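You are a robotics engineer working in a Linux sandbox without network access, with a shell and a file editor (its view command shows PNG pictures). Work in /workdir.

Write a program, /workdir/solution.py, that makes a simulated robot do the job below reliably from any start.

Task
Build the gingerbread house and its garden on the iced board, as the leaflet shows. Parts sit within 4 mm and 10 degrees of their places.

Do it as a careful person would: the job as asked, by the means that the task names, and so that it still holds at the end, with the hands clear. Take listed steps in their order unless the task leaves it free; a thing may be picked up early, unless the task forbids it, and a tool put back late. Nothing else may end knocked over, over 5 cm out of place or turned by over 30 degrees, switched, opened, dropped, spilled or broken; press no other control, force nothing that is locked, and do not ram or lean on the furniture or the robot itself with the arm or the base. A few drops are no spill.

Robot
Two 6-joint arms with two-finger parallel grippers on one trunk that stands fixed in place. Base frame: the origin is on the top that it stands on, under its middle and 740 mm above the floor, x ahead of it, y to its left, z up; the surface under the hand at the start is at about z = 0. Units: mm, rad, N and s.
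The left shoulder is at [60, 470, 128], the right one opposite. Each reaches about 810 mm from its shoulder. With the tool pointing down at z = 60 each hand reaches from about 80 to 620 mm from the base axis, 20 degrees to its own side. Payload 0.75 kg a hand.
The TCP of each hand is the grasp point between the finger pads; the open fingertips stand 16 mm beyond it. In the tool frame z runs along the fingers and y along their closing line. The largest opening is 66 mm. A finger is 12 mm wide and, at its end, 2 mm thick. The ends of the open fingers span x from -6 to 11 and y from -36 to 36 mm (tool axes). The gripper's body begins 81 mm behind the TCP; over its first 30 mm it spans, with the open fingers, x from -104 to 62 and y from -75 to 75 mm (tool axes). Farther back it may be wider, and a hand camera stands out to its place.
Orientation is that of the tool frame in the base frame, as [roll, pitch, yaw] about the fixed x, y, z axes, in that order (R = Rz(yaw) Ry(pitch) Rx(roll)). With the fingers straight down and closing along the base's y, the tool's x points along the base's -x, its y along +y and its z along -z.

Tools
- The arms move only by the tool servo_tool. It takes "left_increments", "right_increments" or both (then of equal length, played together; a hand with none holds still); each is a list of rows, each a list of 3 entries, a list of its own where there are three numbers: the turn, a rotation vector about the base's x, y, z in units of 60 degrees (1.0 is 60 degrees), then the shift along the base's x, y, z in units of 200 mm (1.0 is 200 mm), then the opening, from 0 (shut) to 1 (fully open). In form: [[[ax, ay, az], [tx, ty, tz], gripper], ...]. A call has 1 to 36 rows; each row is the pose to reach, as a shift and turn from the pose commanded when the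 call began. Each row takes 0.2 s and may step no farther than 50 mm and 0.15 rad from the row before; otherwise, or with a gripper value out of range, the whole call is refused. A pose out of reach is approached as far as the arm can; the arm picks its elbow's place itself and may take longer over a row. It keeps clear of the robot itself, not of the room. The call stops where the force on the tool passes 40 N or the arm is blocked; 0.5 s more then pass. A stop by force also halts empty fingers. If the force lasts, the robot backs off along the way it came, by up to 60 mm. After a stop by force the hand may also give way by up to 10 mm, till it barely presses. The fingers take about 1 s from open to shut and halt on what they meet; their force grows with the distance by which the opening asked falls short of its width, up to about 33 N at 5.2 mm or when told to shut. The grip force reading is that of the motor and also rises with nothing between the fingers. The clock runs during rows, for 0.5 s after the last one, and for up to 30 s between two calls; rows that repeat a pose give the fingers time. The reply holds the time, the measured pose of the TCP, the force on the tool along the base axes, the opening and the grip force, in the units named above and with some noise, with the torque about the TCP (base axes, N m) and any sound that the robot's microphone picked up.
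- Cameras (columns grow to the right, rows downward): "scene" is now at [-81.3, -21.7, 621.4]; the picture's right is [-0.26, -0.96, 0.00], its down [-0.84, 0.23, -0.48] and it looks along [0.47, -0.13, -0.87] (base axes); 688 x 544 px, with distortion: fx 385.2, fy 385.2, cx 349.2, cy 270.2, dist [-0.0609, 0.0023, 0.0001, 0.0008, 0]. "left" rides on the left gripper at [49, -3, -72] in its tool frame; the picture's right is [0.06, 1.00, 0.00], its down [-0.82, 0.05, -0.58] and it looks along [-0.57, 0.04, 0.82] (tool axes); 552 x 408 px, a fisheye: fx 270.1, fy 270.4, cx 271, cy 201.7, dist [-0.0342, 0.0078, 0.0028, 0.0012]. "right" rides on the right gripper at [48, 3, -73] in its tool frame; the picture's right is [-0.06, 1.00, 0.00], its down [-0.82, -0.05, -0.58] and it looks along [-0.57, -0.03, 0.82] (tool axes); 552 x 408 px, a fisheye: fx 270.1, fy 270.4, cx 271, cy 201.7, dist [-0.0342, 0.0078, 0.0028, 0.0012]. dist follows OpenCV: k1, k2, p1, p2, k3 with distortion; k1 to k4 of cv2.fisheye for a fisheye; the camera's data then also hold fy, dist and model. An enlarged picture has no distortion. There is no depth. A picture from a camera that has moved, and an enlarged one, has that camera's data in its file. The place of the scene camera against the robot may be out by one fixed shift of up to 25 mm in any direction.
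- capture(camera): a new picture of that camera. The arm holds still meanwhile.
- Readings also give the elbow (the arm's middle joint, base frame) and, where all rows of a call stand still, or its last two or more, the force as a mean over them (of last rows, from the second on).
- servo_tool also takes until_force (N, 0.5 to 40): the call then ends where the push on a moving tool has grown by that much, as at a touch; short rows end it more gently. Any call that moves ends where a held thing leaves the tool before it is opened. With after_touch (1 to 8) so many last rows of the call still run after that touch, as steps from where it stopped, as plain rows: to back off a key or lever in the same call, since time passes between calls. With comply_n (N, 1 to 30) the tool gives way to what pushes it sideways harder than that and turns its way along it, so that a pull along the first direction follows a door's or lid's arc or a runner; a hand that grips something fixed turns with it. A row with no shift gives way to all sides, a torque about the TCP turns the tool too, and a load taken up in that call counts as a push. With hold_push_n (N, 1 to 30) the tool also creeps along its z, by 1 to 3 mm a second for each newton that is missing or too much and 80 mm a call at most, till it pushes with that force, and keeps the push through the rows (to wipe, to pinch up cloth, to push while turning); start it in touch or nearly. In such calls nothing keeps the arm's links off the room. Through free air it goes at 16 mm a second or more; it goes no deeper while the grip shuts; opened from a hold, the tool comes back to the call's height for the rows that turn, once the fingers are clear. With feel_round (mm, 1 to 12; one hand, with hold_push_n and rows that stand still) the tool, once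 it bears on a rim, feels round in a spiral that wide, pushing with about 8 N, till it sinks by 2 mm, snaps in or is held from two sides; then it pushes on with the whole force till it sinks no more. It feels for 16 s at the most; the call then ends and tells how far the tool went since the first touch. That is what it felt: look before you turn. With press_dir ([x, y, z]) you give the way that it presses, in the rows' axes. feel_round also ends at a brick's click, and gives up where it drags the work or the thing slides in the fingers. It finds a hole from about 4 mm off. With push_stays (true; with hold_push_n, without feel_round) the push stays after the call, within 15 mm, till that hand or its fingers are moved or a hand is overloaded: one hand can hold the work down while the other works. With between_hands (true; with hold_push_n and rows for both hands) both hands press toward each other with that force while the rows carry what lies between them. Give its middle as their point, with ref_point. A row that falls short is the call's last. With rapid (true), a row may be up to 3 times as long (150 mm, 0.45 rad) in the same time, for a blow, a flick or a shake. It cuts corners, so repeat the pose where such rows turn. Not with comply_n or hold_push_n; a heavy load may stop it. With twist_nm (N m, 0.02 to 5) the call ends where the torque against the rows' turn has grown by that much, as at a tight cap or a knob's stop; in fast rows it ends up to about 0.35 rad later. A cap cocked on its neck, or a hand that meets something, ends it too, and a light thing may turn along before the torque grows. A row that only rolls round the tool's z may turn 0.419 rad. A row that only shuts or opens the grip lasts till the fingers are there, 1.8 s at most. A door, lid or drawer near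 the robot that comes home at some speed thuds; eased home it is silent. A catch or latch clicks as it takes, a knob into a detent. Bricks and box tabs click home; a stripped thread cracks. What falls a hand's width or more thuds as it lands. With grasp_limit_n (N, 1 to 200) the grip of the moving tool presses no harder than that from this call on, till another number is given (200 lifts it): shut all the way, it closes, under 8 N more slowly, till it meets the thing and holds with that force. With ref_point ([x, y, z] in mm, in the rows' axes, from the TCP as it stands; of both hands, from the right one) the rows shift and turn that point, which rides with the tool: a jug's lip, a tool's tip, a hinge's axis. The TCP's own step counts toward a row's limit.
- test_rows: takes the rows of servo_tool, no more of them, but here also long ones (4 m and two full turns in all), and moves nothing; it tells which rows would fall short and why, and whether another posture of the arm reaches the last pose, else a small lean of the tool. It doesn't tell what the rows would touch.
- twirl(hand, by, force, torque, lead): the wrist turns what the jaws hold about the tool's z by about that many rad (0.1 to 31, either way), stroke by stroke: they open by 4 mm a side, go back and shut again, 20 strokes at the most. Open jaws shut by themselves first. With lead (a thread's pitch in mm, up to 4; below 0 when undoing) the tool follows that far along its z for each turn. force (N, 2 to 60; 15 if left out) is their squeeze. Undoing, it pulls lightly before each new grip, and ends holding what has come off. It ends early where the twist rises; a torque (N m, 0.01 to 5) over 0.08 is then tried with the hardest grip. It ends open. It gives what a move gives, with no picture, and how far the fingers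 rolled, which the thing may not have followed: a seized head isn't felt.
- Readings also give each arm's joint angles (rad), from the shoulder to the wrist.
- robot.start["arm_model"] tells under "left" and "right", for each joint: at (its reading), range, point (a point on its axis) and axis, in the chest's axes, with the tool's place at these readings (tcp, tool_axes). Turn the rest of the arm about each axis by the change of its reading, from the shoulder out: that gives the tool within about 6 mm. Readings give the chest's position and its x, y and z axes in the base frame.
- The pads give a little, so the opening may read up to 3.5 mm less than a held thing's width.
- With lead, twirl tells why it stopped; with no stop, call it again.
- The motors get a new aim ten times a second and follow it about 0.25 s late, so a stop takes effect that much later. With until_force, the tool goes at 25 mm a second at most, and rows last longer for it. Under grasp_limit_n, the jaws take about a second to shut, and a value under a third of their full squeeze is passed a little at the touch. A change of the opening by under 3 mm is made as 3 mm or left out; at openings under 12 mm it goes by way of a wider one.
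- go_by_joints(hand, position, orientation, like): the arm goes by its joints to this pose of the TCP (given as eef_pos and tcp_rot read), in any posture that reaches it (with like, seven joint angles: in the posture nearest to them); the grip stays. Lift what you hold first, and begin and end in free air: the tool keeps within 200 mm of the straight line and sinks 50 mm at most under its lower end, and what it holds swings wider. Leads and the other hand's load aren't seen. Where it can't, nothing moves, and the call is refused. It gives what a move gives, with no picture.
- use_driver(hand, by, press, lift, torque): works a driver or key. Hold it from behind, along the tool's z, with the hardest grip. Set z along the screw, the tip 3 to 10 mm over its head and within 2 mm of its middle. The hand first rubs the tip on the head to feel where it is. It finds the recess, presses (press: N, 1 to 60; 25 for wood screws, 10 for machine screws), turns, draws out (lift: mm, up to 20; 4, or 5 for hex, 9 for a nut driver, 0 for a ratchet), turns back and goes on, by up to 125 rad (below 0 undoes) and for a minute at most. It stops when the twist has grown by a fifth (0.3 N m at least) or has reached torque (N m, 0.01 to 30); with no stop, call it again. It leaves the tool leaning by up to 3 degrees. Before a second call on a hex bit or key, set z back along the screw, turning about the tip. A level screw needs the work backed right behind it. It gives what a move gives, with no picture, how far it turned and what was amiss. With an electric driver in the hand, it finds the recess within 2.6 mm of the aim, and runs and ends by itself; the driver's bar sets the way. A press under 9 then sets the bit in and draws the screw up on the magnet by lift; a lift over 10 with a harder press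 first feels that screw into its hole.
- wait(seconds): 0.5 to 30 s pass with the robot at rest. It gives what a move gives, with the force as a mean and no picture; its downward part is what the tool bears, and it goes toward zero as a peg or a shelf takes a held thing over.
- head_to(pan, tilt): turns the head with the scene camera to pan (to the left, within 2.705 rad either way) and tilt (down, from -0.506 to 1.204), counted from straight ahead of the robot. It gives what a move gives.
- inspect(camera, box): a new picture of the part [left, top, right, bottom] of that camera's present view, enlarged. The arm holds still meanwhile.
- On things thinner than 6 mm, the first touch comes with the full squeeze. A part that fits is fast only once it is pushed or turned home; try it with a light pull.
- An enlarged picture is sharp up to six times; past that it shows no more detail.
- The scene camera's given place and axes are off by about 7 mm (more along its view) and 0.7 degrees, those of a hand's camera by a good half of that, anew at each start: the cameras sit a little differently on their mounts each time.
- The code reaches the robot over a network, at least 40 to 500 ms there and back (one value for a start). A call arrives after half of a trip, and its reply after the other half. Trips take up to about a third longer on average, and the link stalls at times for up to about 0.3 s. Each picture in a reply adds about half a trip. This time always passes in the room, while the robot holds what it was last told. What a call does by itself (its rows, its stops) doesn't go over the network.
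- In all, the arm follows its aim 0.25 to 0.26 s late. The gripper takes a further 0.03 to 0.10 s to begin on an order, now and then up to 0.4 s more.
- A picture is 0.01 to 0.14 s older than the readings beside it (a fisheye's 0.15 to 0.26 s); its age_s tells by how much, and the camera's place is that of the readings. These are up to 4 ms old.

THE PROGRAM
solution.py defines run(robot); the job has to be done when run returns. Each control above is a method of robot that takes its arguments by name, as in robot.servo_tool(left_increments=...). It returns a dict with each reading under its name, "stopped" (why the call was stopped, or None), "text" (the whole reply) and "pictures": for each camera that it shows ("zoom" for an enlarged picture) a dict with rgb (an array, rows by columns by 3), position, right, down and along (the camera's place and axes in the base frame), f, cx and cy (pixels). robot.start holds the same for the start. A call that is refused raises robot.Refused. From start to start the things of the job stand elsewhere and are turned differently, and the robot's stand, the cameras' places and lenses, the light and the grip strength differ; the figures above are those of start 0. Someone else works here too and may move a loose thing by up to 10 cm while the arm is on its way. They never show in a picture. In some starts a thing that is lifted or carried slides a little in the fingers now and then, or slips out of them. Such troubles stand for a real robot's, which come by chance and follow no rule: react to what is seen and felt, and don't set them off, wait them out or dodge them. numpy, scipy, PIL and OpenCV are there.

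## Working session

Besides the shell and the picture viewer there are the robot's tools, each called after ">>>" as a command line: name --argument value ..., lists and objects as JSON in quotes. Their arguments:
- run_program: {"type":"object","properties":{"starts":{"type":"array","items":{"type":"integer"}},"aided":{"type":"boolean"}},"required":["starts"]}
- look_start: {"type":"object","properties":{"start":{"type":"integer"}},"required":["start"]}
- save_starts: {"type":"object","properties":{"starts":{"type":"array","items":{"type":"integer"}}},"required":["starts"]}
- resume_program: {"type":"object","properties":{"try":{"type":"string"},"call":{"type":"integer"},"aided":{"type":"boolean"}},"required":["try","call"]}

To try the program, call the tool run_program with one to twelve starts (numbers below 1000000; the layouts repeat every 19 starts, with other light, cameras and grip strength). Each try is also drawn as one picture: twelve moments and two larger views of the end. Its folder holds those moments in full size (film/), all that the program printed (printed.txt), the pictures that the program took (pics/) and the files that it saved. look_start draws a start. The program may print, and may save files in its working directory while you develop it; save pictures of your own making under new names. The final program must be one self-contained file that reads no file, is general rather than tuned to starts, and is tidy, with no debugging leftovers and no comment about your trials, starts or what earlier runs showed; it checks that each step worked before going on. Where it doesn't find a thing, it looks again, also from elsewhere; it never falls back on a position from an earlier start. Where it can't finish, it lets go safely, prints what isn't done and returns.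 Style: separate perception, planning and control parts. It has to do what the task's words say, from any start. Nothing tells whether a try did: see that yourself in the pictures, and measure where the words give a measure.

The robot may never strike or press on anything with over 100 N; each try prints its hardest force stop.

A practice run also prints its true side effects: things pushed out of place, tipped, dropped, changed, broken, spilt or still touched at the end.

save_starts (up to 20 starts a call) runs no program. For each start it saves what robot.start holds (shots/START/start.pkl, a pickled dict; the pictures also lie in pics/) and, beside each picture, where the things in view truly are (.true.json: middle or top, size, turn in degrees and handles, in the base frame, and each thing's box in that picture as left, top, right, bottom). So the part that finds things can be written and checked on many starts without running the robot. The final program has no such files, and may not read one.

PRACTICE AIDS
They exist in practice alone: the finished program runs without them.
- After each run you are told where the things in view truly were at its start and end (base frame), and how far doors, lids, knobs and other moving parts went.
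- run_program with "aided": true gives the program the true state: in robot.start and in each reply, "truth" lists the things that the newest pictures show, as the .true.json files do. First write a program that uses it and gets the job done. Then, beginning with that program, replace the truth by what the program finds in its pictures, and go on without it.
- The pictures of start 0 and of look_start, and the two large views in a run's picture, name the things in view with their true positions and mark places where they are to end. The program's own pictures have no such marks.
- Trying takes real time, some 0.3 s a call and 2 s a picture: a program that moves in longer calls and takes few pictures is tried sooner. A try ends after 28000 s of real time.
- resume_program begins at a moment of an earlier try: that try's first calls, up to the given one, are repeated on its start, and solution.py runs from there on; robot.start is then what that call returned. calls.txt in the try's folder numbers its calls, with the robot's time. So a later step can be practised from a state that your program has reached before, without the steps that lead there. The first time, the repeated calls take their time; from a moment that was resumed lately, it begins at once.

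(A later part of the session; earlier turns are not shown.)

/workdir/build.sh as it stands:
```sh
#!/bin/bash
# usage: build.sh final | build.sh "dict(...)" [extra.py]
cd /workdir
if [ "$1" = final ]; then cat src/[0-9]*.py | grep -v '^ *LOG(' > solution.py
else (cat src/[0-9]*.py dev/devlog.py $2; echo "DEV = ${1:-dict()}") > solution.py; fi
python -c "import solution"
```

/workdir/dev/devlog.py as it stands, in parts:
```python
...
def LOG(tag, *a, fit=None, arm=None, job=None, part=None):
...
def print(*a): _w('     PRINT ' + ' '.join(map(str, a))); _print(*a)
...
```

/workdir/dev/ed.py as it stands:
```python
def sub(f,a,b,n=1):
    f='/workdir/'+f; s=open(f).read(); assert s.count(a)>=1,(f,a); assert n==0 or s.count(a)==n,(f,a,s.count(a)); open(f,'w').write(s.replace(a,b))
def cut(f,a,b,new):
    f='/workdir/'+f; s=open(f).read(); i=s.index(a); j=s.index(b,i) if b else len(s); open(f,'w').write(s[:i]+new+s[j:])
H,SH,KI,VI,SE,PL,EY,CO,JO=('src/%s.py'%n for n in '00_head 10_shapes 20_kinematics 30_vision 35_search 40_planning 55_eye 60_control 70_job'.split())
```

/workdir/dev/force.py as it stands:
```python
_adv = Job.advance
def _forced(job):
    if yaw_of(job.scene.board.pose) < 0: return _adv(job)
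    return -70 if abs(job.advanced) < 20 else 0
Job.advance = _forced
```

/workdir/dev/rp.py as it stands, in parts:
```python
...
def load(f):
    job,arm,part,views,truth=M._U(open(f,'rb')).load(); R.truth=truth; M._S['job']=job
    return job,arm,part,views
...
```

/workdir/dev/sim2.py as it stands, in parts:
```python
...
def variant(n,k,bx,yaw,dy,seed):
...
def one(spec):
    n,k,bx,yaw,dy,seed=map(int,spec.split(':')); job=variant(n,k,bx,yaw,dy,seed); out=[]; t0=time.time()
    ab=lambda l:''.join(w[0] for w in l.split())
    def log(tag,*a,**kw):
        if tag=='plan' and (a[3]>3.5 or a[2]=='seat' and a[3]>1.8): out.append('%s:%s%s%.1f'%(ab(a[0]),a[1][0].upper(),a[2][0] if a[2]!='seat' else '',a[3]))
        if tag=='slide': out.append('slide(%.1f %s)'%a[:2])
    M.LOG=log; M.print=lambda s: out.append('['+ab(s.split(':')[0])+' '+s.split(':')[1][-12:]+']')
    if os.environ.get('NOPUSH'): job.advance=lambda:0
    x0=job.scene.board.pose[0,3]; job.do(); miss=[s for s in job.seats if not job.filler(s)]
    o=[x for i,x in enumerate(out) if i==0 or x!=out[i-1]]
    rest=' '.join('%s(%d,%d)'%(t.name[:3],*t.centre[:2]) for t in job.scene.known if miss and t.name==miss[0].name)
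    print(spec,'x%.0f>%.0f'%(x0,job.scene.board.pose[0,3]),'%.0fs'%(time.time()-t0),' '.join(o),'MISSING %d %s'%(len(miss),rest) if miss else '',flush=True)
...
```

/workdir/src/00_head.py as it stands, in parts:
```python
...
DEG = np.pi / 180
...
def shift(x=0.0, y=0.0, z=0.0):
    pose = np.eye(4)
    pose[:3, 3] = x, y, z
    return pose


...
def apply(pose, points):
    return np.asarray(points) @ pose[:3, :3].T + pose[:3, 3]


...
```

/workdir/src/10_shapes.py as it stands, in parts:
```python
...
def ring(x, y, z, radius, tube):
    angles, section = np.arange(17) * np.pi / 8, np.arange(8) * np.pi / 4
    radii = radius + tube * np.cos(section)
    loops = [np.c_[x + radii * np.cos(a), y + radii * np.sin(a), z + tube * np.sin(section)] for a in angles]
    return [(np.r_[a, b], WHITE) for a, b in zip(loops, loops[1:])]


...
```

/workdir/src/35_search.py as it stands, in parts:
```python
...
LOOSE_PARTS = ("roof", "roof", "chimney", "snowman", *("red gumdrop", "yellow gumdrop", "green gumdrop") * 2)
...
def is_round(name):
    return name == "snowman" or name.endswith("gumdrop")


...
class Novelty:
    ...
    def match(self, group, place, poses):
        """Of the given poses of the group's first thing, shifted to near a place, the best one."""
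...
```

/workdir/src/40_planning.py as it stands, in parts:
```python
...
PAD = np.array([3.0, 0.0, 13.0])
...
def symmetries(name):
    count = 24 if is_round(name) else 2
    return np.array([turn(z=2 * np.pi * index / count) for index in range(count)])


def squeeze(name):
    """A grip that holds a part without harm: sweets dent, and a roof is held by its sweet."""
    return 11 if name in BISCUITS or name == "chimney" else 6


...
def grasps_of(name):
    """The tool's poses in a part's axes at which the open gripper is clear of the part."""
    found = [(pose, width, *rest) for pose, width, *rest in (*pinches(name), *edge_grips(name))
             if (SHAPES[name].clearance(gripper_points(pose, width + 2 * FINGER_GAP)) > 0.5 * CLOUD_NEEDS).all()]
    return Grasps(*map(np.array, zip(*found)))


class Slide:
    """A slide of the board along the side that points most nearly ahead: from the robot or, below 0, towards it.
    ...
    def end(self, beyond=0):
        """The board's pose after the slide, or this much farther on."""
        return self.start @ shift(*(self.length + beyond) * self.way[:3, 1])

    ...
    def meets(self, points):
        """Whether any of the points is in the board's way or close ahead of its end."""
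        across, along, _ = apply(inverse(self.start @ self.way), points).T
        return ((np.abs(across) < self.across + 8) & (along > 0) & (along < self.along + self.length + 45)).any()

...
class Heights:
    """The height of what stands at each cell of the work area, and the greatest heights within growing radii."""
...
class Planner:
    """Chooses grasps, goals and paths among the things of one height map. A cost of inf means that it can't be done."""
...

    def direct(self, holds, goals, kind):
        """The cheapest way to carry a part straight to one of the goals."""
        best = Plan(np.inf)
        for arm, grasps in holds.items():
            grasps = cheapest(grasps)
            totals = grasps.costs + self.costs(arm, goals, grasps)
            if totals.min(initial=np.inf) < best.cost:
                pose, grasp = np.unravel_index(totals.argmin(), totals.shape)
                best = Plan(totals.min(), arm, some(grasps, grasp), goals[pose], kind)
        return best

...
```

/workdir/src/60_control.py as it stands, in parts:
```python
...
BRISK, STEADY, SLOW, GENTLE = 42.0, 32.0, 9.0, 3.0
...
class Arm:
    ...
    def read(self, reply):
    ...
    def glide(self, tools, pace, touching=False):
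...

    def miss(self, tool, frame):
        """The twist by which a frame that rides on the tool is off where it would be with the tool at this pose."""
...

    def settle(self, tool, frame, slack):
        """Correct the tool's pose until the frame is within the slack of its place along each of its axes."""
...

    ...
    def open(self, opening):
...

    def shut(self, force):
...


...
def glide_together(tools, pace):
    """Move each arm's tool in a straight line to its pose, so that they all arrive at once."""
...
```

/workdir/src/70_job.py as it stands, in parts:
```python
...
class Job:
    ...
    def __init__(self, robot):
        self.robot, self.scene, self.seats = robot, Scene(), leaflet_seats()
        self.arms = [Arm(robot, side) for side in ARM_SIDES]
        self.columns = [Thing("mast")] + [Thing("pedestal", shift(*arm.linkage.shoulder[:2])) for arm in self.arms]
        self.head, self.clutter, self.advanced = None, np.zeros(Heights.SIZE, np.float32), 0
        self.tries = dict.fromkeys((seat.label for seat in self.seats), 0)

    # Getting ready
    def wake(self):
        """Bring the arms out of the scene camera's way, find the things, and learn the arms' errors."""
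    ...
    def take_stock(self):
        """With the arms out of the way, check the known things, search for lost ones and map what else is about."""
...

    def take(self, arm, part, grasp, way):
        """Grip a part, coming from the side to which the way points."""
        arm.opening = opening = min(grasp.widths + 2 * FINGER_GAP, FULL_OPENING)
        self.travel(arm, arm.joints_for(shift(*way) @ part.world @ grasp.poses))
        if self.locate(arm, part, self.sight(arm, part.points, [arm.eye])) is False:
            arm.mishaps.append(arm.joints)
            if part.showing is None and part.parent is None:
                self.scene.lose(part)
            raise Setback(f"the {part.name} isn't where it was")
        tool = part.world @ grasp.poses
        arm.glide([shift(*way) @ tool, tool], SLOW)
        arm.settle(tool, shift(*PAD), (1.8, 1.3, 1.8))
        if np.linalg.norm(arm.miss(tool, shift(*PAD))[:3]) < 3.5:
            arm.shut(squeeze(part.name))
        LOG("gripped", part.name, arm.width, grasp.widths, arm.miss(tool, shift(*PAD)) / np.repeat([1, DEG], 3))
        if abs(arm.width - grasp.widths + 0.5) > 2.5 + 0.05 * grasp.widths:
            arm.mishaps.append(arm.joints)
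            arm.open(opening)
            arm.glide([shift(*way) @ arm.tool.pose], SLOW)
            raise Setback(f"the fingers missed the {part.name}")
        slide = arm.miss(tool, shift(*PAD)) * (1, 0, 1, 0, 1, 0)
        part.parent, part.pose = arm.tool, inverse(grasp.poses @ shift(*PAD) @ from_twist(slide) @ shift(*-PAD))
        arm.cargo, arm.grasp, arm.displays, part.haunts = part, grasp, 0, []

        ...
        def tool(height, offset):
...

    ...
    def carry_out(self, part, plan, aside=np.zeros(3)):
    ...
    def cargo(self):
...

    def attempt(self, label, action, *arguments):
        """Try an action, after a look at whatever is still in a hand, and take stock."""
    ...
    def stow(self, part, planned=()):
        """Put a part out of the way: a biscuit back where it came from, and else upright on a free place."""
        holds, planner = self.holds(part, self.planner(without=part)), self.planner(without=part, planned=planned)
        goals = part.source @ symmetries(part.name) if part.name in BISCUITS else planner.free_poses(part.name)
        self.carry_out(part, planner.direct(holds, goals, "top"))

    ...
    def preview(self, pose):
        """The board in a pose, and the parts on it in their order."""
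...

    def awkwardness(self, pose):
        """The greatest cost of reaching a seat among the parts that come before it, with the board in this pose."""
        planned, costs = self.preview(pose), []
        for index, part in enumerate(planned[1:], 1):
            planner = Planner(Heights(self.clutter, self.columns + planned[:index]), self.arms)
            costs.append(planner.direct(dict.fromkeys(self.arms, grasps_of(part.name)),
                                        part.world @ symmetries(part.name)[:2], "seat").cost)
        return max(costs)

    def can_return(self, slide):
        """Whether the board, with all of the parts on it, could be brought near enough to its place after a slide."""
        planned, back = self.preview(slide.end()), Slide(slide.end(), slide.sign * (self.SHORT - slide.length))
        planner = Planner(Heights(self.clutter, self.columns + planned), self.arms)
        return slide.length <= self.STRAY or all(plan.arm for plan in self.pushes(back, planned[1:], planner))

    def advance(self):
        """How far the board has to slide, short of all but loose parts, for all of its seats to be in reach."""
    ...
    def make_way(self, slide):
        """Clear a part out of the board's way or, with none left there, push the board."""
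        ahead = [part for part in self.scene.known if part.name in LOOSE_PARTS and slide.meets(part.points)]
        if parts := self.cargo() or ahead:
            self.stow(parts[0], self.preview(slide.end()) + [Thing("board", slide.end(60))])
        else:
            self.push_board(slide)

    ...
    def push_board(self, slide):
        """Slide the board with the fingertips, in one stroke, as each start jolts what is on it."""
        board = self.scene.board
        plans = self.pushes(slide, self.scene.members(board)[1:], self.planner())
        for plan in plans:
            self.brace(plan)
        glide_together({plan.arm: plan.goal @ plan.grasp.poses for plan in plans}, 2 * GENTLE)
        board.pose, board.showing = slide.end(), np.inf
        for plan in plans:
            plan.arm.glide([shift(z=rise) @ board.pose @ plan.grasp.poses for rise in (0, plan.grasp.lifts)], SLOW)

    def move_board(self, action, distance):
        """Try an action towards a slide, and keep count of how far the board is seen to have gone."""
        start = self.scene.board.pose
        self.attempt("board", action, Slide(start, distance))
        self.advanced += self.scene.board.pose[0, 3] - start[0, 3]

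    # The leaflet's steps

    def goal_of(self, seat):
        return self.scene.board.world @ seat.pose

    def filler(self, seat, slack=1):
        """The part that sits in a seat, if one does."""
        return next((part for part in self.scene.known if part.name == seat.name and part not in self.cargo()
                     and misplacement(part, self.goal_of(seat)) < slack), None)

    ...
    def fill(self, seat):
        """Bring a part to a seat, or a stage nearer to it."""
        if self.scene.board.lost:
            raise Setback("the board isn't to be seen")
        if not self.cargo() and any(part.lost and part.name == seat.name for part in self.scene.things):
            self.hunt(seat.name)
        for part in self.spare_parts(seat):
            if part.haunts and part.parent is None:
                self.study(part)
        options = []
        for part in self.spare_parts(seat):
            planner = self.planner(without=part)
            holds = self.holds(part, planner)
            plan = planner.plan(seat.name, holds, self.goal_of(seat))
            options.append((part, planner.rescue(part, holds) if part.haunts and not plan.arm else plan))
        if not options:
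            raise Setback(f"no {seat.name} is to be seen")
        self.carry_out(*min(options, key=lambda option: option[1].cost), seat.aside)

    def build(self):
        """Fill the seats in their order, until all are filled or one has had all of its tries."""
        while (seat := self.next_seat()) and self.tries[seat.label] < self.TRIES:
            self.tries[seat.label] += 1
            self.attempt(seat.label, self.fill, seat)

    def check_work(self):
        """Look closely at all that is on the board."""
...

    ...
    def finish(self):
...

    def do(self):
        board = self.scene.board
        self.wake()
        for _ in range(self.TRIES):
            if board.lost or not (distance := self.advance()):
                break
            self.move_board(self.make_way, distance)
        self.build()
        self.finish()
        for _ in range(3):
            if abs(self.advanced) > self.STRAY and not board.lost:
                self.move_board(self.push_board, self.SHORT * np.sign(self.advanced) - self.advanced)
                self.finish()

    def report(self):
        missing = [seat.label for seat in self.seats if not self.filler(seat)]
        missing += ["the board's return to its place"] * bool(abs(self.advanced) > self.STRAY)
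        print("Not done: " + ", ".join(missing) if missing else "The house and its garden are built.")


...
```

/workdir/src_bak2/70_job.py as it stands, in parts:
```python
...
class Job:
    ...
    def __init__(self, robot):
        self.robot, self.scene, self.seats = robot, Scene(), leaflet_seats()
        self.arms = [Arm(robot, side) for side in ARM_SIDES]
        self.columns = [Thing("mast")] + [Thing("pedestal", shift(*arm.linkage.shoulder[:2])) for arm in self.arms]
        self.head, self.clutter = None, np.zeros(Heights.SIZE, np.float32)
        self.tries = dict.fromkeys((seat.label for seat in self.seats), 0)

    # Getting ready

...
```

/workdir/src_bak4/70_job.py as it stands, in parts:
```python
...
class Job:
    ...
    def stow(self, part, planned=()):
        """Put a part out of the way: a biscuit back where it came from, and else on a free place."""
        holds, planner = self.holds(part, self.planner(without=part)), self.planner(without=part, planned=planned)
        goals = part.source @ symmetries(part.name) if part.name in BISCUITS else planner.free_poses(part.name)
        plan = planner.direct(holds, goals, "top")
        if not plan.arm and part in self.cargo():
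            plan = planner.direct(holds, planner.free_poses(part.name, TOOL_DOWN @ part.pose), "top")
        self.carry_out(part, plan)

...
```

```bash
cd /workdir; cp -r src src_bak9; cat > /tmp/e.py <<'E'
exec(open('/workdir/dev/ed.py').read())
# re-grip
sub(JO,'''        arm.settle(tool, shift(*PAD), (1.8, 1.3, 1.8))
        if np.linalg.norm(arm.miss(tool, shift(*PAD))[:3]) < 3.5:
            arm.shut(squeeze(part.name))
        LOG("gripped", part.name, arm.width, grasp.widths, arm.miss(tool, shift(*PAD)) / np.repeat([1, DEG], 3))
''','''        self.grip(arm, part, tool, opening)
        LOG("gripped", part.name, arm.width, grasp.widths, arm.miss(tool, shift(*PAD)) / np.repeat([1, DEG], 3))
''')
sub(JO,'''    def take(self, arm, part, grasp, way):''','''    def grip(self, arm, part, tool, opening):
        """Shut the fingers at a pose. Round a sweet they must not sink, or their tips would land on its icing ring."""
        for again in (False, True, True):
            if again:
                LOG("regrip", part.name, arm.miss(tool, shift(*PAD)) / np.repeat([1, DEG], 3))
                arm.open(opening)
            arm.settle(tool, shift(*PAD), (1.8, 1.3, 1.8))
            if np.linalg.norm(arm.miss(tool, shift(*PAD))[:3]) < 3.5:
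                arm.shut(squeeze(part.name))
            if not is_round(part.name) or apply(tool, PAD)[2] - apply(arm.tool.pose, PAD)[2] < 2.7:
                break

    def take(self, arm, part, grasp, way):''')
# put down what can't go on
sub(PL,'''    def direct(self, holds, goals, kind):''','''    def direct(self, holds, goals, kind, give=0):''')
sub(PL,'''totals = grasps.costs + self.costs(arm, goals, grasps)
''','''totals = grasps.costs + self.costs(arm, goals, grasps, give)
''')
sub(JO,'''self.carry_out(part, planner.direct(holds, goals, "top"))''','''plan = planner.direct(holds, goals, "top")
        self.carry_out(part, plan if plan.arm else planner.direct(holds, goals, "top", give=3))''')
sub(JO,'''        self.carry_out(*min(options, key=lambda option: option[1].cost), seat.aside)
''','''        part, plan = min(options, key=lambda option: option[1].cost)
        if plan.arm or part not in self.cargo():
            self.carry_out(part, plan, seat.aside)
        else:
            self.stow(part)
''')
# the board
cut(JO,'    def awkwardness(self, pose):','    def can_return','''    def awkwardness(self, pose):
        """The greatest cost of reaching an empty seat among the parts that come before it, for a pose of the board."""
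        planned, costs = self.preview(pose), [0]
        for index, (seat, part) in enumerate(zip(self.seats, planned[1:]), 1):
            if not self.filler(seat):
                planner = Planner(Heights(self.clutter, self.columns + planned[:index]), self.arms)
                costs.append(planner.direct(dict.fromkeys(self.arms, grasps_of(part.name)),
                                            part.world @ symmetries(part.name)[:2], "seat").cost)
        return max(costs)

''')
sub(JO,'''        ahead = [part for part in self.scene.known if part.name in LOOSE_PARTS and slide.meets(part.points)]
''','''        ahead = [part for part in self.scene.known
                 if part.name in LOOSE_PARTS and part.parent is None and slide.meets(part.points)]
''')
cut(JO,'        glide_together({plan.arm: plan.goal','    # The leaflet\'s steps','''        start = board.pose
        try:
            glide_together({plan.arm: plan.goal @ plan.grasp.poses for plan in plans}, 2 * GENTLE)
            board.pose = slide.end()
            for plan in plans:
                plan.arm.glide([shift(z=rise) @ board.pose @ plan.grasp.poses for rise in (0, plan.grasp.lifts)], SLOW)
        finally:
            self.check_work()
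            self.advanced += board.pose[0, 3] - start[0, 3]

    def bring_board(self):
        """Slide the board within reach, at first and whenever it has been moved."""
        board = self.scene.board
        while not board.lost and np.linalg.norm(board.centre - self.site) > 15 and self.tries["board"] < 2 * self.TRIES:
            if distance := self.advance():
                self.tries["board"] += 1
                self.attempt("board", self.make_way, Slide(board.pose, distance))
            else:
                self.site = board.centre

''')
sub(JO,'''        self.head, self.clutter, self.advanced = None, np.zeros(Heights.SIZE, np.float32), 0
        self.tries = dict.fromkeys((seat.label for seat in self.seats), 0)
''','''        self.head, self.clutter = None, np.zeros(Heights.SIZE, np.float32)
        self.site, self.advanced = np.zeros(3), 0
        self.tries = dict.fromkeys(["board", *(seat.label for seat in self.seats)], 0)
''')
sub(JO,'''            self.tries[seat.label] += 1
''','''            self.bring_board()
            self.tries[seat.label] += 1
''')
cut(JO,'    def do(self):','    def report','''    def do(self):
        board = self.scene.board
        self.wake()
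        self.build()
        self.finish()
        for _ in range(3):
            if abs(self.advanced) > self.STRAY and not board.lost:
                back = Slide(board.pose, self.SHORT * np.sign(self.advanced) - self.advanced)
                self.attempt("board", self.push_board, back)
                self.finish()

''')
E
python /tmp/e.py; ./build.sh "dict()"; awk 'length>120{print FILENAME": "FNR}' src/*.py; sed -n '/^class Scene/,$p' src/35_search.py
```

```text
class Scene:
    """The things of the job and where they are. The world's axes are the robot's, as the scene camera gives them."""

    def __init__(self):
        self.board = Thing("board", lost=True)
        self.things, self.grippers = [self.board], []
        floor, pitch = rack_layout()
        for name, load in RACK_LOADS.items():
            rack = Thing(name, lost=True)
            self.things += [rack] + [Thing(part, shift(0, (index - (len(load) - 1) / 2) * pitch, floor), rack, True)
                                     for index, part in enumerate(load)]
        self.things += [Thing(name, lost=True) for name in LOOSE_PARTS]

    @property
    def known(self):
        return [thing for thing in self.things if not thing.lost]

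    @property
    def bodies(self):
        return self.known + self.grippers

    def group(self, thing):
        """The thing and all that stands on it."""
        return [thing] + [other for other in self.things if other is not thing and other.rides_on(thing)]

    def members(self, thing):
        return [member for member in self.group(thing) if not member.lost]

    def suspect(self, place, radius):
        """Have the biscuits on the board near a place looked at closely in the next review."""
        for thing in self.members(self.board):
            if thing.name in BISCUITS and np.linalg.norm(thing.centre - place) < thing.shape.radius + radius:
                thing.showing = np.inf

    def lose(self, thing):
        thing.attach(None)
        thing.haunts.insert(0, thing.centre * (1, 1, 0))
        for member in self.group(thing):
            member.lost, member.showing = True, None

    def confirm(self, eye, thing):
        """Look closely at a known thing and correct its pose. It is lost if it should show there and doesn't."""
        targets = [thing] if thing is self.board else self.members(thing)
        slotted = thing.name in BISCUITS and thing.parent is not None
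        view = eye.view(surroundings(np.concatenate([target.points for target in targets]), 15 + 15 * slotted))
        thing.doubt_rest(0.7 if thing.parent is self.board else 2.5)
        fit = Fit([thing], [(view, targets)], self.bodies)
        if slotted:
            fit.seek(thing.world @ shift(z=2) @ turn(z=np.pi / 2), (3, 9, 0, 0, 7, 0), (0, -19, 19))
        else:
            fit.seek(shift(*thing.centre), (9, 9, 0, 0, 0, 10))
        seen = verdict(fit, targets)
        LOG("confirm", thing.name, seen, fit.departure() / np.repeat([1, DEG], 3), fit=fit)
        if not seen:
            fit.undo()
        if seen is False and (thing.parent is not self.board or (agreement(view, thing, self.bodies) or 1) < 0.7):
            self.lose(thing)

    def examine(self, eye, thing, place, fallen):
        """Look closely at a place. If the lost thing is there, it is found."""
        group, bodies = self.group(thing), self.bodies
        thing.pose, reach = shift(*place), thing.shape.radius + 20
        top = max(member.points[:, 2].max() for member in group)
        view = eye.view(box(*(middle + np.multiply(SIDES, reach) for middle in place[:2]), (0, top), WHITE)[0])
        novelty, loose, fits = Novelty(view, bodies), fallen or not eye.settled, []
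        LOG("shot", self, thing, place, view, fallen)
        matches = novelty.close_matches(group, place, fallen)
        for match, quarter in itertools.product(matches, range(4 if thing is self.board else 1)):
            thing.pose = shift(*match.place) @ match.pose @ turn(z=quarter * np.pi / 2)
            thing.doubt_place((8, 8, 15 if loose else 0.2), 8 if loose else (0.1, 0.1, 8))
            fit = Fit([thing], [(view, group)], bodies + group).scan(shift(*thing.centre), (12, 12, 0, 0, 0, 6))
            fit.refine((24, 16) * fallen + (12, 8, 5, 3))
            met, sought = np.sum([fit.support(member) for member in group], axis=0)
            fits.append((met / max(sought, 1), merit(match), thing.pose, verdict(fit, group), fit))
        share, score, thing.pose, seen, fit = max(fits, key=lambda entry: entry[0] + entry[1])
        LOG("examine", thing.name, place.round(), round(score, 2), round(share, 2), fit=fit)
        if seen and share > 0.6 and score + share > 1.52:
            for member in group:
                member.lost = False
        return not thing.lost

    def search(self, eye, things, fallen=False, view=None):
        """Look for those of the things that are lost in a camera's whole view. No biscuit stands by itself."""
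        view = view or eye.view()
        for name in dict.fromkeys(thing.name for thing in things):
            lost = [thing for thing in things if thing.name == name and thing.lost]
            if lost and (fallen or name not in BISCUITS):
                places = Novelty(view, self.bodies).candidates(self.group(lost[0]), fallen)
                for place in places[:len(lost) + 3 - fallen]:
                    if lost and self.examine(eye, lost[0], place, fallen):
                        lost.pop(0)

    def review(self, eye, view):
        """Check that the known things are still where they were, and search for those that are lost."""
        for thing in self.known:
            held = thing.parent is not None and thing.parent not in self.things
            share = None if thing.lost or held else agreement(view, thing, self.bodies)
            if share is not None and share < (0.65 if thing.showing is None else thing.showing - 0.05):
                LOG("agreement", thing.name, share, thing.showing)
                self.confirm(eye, thing)
            thing.showing = share
        self.search(eye, [thing for thing in self.things if thing.parent is None], view=view)

    def level(self, eye):
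        """Correct the scene camera's pose so that the board, as that camera found it, lies flat on the top."""
        flat = shift(*self.board.pose[:2, 3]) @ turn(z=yaw_of(self.board.pose))
        eye.frame.pose, self.board.pose = flat @ inverse(self.board.pose) @ eye.frame.pose, flat
        eye.settled = True
```

```bash
cd /workdir; cat > /tmp/e.py <<'E'
exec(open('/workdir/dev/ed.py').read())
sub(JO,'''            self.check_work()
            self.advanced += board.pose[0, 3] - start[0, 3]
''','''            board.showing = np.inf
            self.take_stock()
            self.advanced += ((slide.end() if board.lost else board.pose) - start)[0, 3]
''')
sub('dev/sim2.py',"n,k,bx,yaw,dy,seed=map(int,spec.split(':')); job=variant(n,k,bx,yaw,dy,seed); out=[]; t0=time.time()",
"n,k,bx,yaw,dy,seed,*mv=map(int,spec.split(':')); job=variant(n,k,bx,yaw,dy,seed); out=[]; t0=time.time(); cnt=[0]")
sub('dev/sim2.py',"        if tag=='slide':","""        if tag=='placed':
            cnt[0]+=1
            if mv and cnt[0]==mv[0]: job.scene.board.pose=shift(*mv[1:])@job.scene.board.pose; out.append('MOVED')
        if tag=='slide':""")
E
python /tmp/e.py; ./build.sh "dict()"; cd dev; export OMP_NUM_THREADS=1 OPENBLAS_NUM_THREADS=1; timeout 570 python sim2.py 1:1:0:999:0:0:1:-90:0 3:2:0:999:0:0:4:-90:20 4:3:0:999:0:0:8:-95:0 5:4:0:999:0:0:12:-90:-30 6:5:0:999:0:0:16:-95:0 2:6:0:999:0:0 0:1:0:999:0:0:3:70:0 0:2:0:999:0:0:6:-95:0 2:6:0:999:0:0:9:-80:0 7:2:0:999:0:0:9:0:-90
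```

```text
1:1:0:999:0:0:1:-90:0 x398>308 12s MOVED [rr rought there] MISSING 14 roo(358,-8) roo(190,-132)
3:2:0:999:0:0:4:-90:20 x391>341 32s w:L2.7 MOVED slide(0.5 left) slide(0.1 right) 
5:4:0:999:0:0:12:-90:-30 x391>301 18s MOVED [lrg rought there] MISSING 8 red(199,-24) red(226,-73)
6:5:0:999:0:0:16:-95:0 x376>281 21s w:L2.0 MOVED 
4:3:0:999:0:0:8:-95:0 x358>263 116s MOVED [b 't be pushed] [lrg rought there] MISSING 8 red(389,-391) red(426,-330)
2:6:0:999:0:0 x194>219 70s slide(0.4 right) gg:R2.1 slide(0.2 left) slide(0.0 right) 
0:2:0:999:0:0:6:-95:0 x342>247 18s MOVED s:R9.2 [rrg rought there] MISSING 7 red(178,-82) red(271,-158)
0:1:0:999:0:0:3:70:0 x342>412 129s MOVED [b 't be pushed] [lrg rought there] MISSING 8 red(178,-82) red(211,-532)
7:2:0:999:0:0:9:0:-90 x369>369 24s t:Rh3.5 MOVED 
2:6:0:999:0:0:9:-80:0 x194>139 190s slide(0.4 right) MOVED [b 't be pushed] [lrg rought there] slide(0.0 left) slide(0.0 right) MISSING 8 red(181,-318) red(200,60)
```

```bash
cd /workdir; python - <<'E'
import pickle,glob,re,numpy as np,os
runs=sorted(glob.glob('runs/03[3-9]*/truth.pkl')+glob.glob('runs/04*/truth.pkl')); print(len(runs))
for p in runs:
    d=os.path.dirname(p); f=open(p,'rb'); log=open(d+'/log.txt').read().split('\n')
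    plans=[(int(m[1]),m[2]) for l in log if (m:=re.match(r' *\d+ c(\d+) plan (.*?) (left|right) ',l))]
    grips=[(int(m[1]),m[2]) for l in log if (m:=re.match(r' *\d+ c(\d+) gripped (.*?) \d',l))]
    first=None; seen={}
    T0={}
    while True:
        try: n,T=pickle.load(f)
        except EOFError: break
        for t in T:
            nm=t['name']; c=np.array(t['centre'])
            if not any(k in nm for k in('roof','chimney','snowman','gumdrop','rack','board')): continue
            if n<80: T0.setdefault(nm,[]); T0[nm].append(c) if not any(np.linalg.norm(c-o)<5 for o in T0[nm]) else 0; continue
            key=nm.split()[-1]
            if nm in T0 and not any(np.linalg.norm(c-o)<12 for o in T0[nm]) and abs(c[2]-T0[nm][0][2])<1.5 and not any(key in g and k<=n and ('gum' not in g or g in nm) for k,g in grips) and nm not in seen and key!='board':
                seen[nm]=1; print(d[5:],n,nm,min(T0[nm],key=lambda o:np.linalg.norm(o-c))[:2],c[:2],'during',[g for k,g in plans if k<=n][-1:], 'plan no',len([g for k,g in plans if k<=n]))
E
```

```text
40
035_start114 352 sugar snowman [ 138. -251.] [  85. -200.] during ['snowman'] plan no 10
035_start119 378 sugar snowman [ 308. -381.] [ 237. -330.] during ['snowman'] plan no 12
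035_start120 214 gingerbread roof [222. 318.] [154. 289.] during ['roof'] plan no 6
035_start121 196 gingerbread roof [130.  97.] [165.  38.] during ['roof'] plan no 5
038_start125 194 gingerbread roof [456. 465.] [360. 453.] during ['roof'] plan no 5
038_start130 258 gingerbread chimney [643. 181.] [638. 120.] during ['chimney'] plan no 7
039_start143 252 gingerbread chimney [240. 185.] [247. 248.] during ['chimney'] plan no 7
041_start173 86 sugar snowman [ 436. -206.] [ 515. -263.] during ['snowman'] plan no 1
```

```bash
cd /workdir; ./build.sh "dict()" dev/force.py
```

```text
(no output)
```

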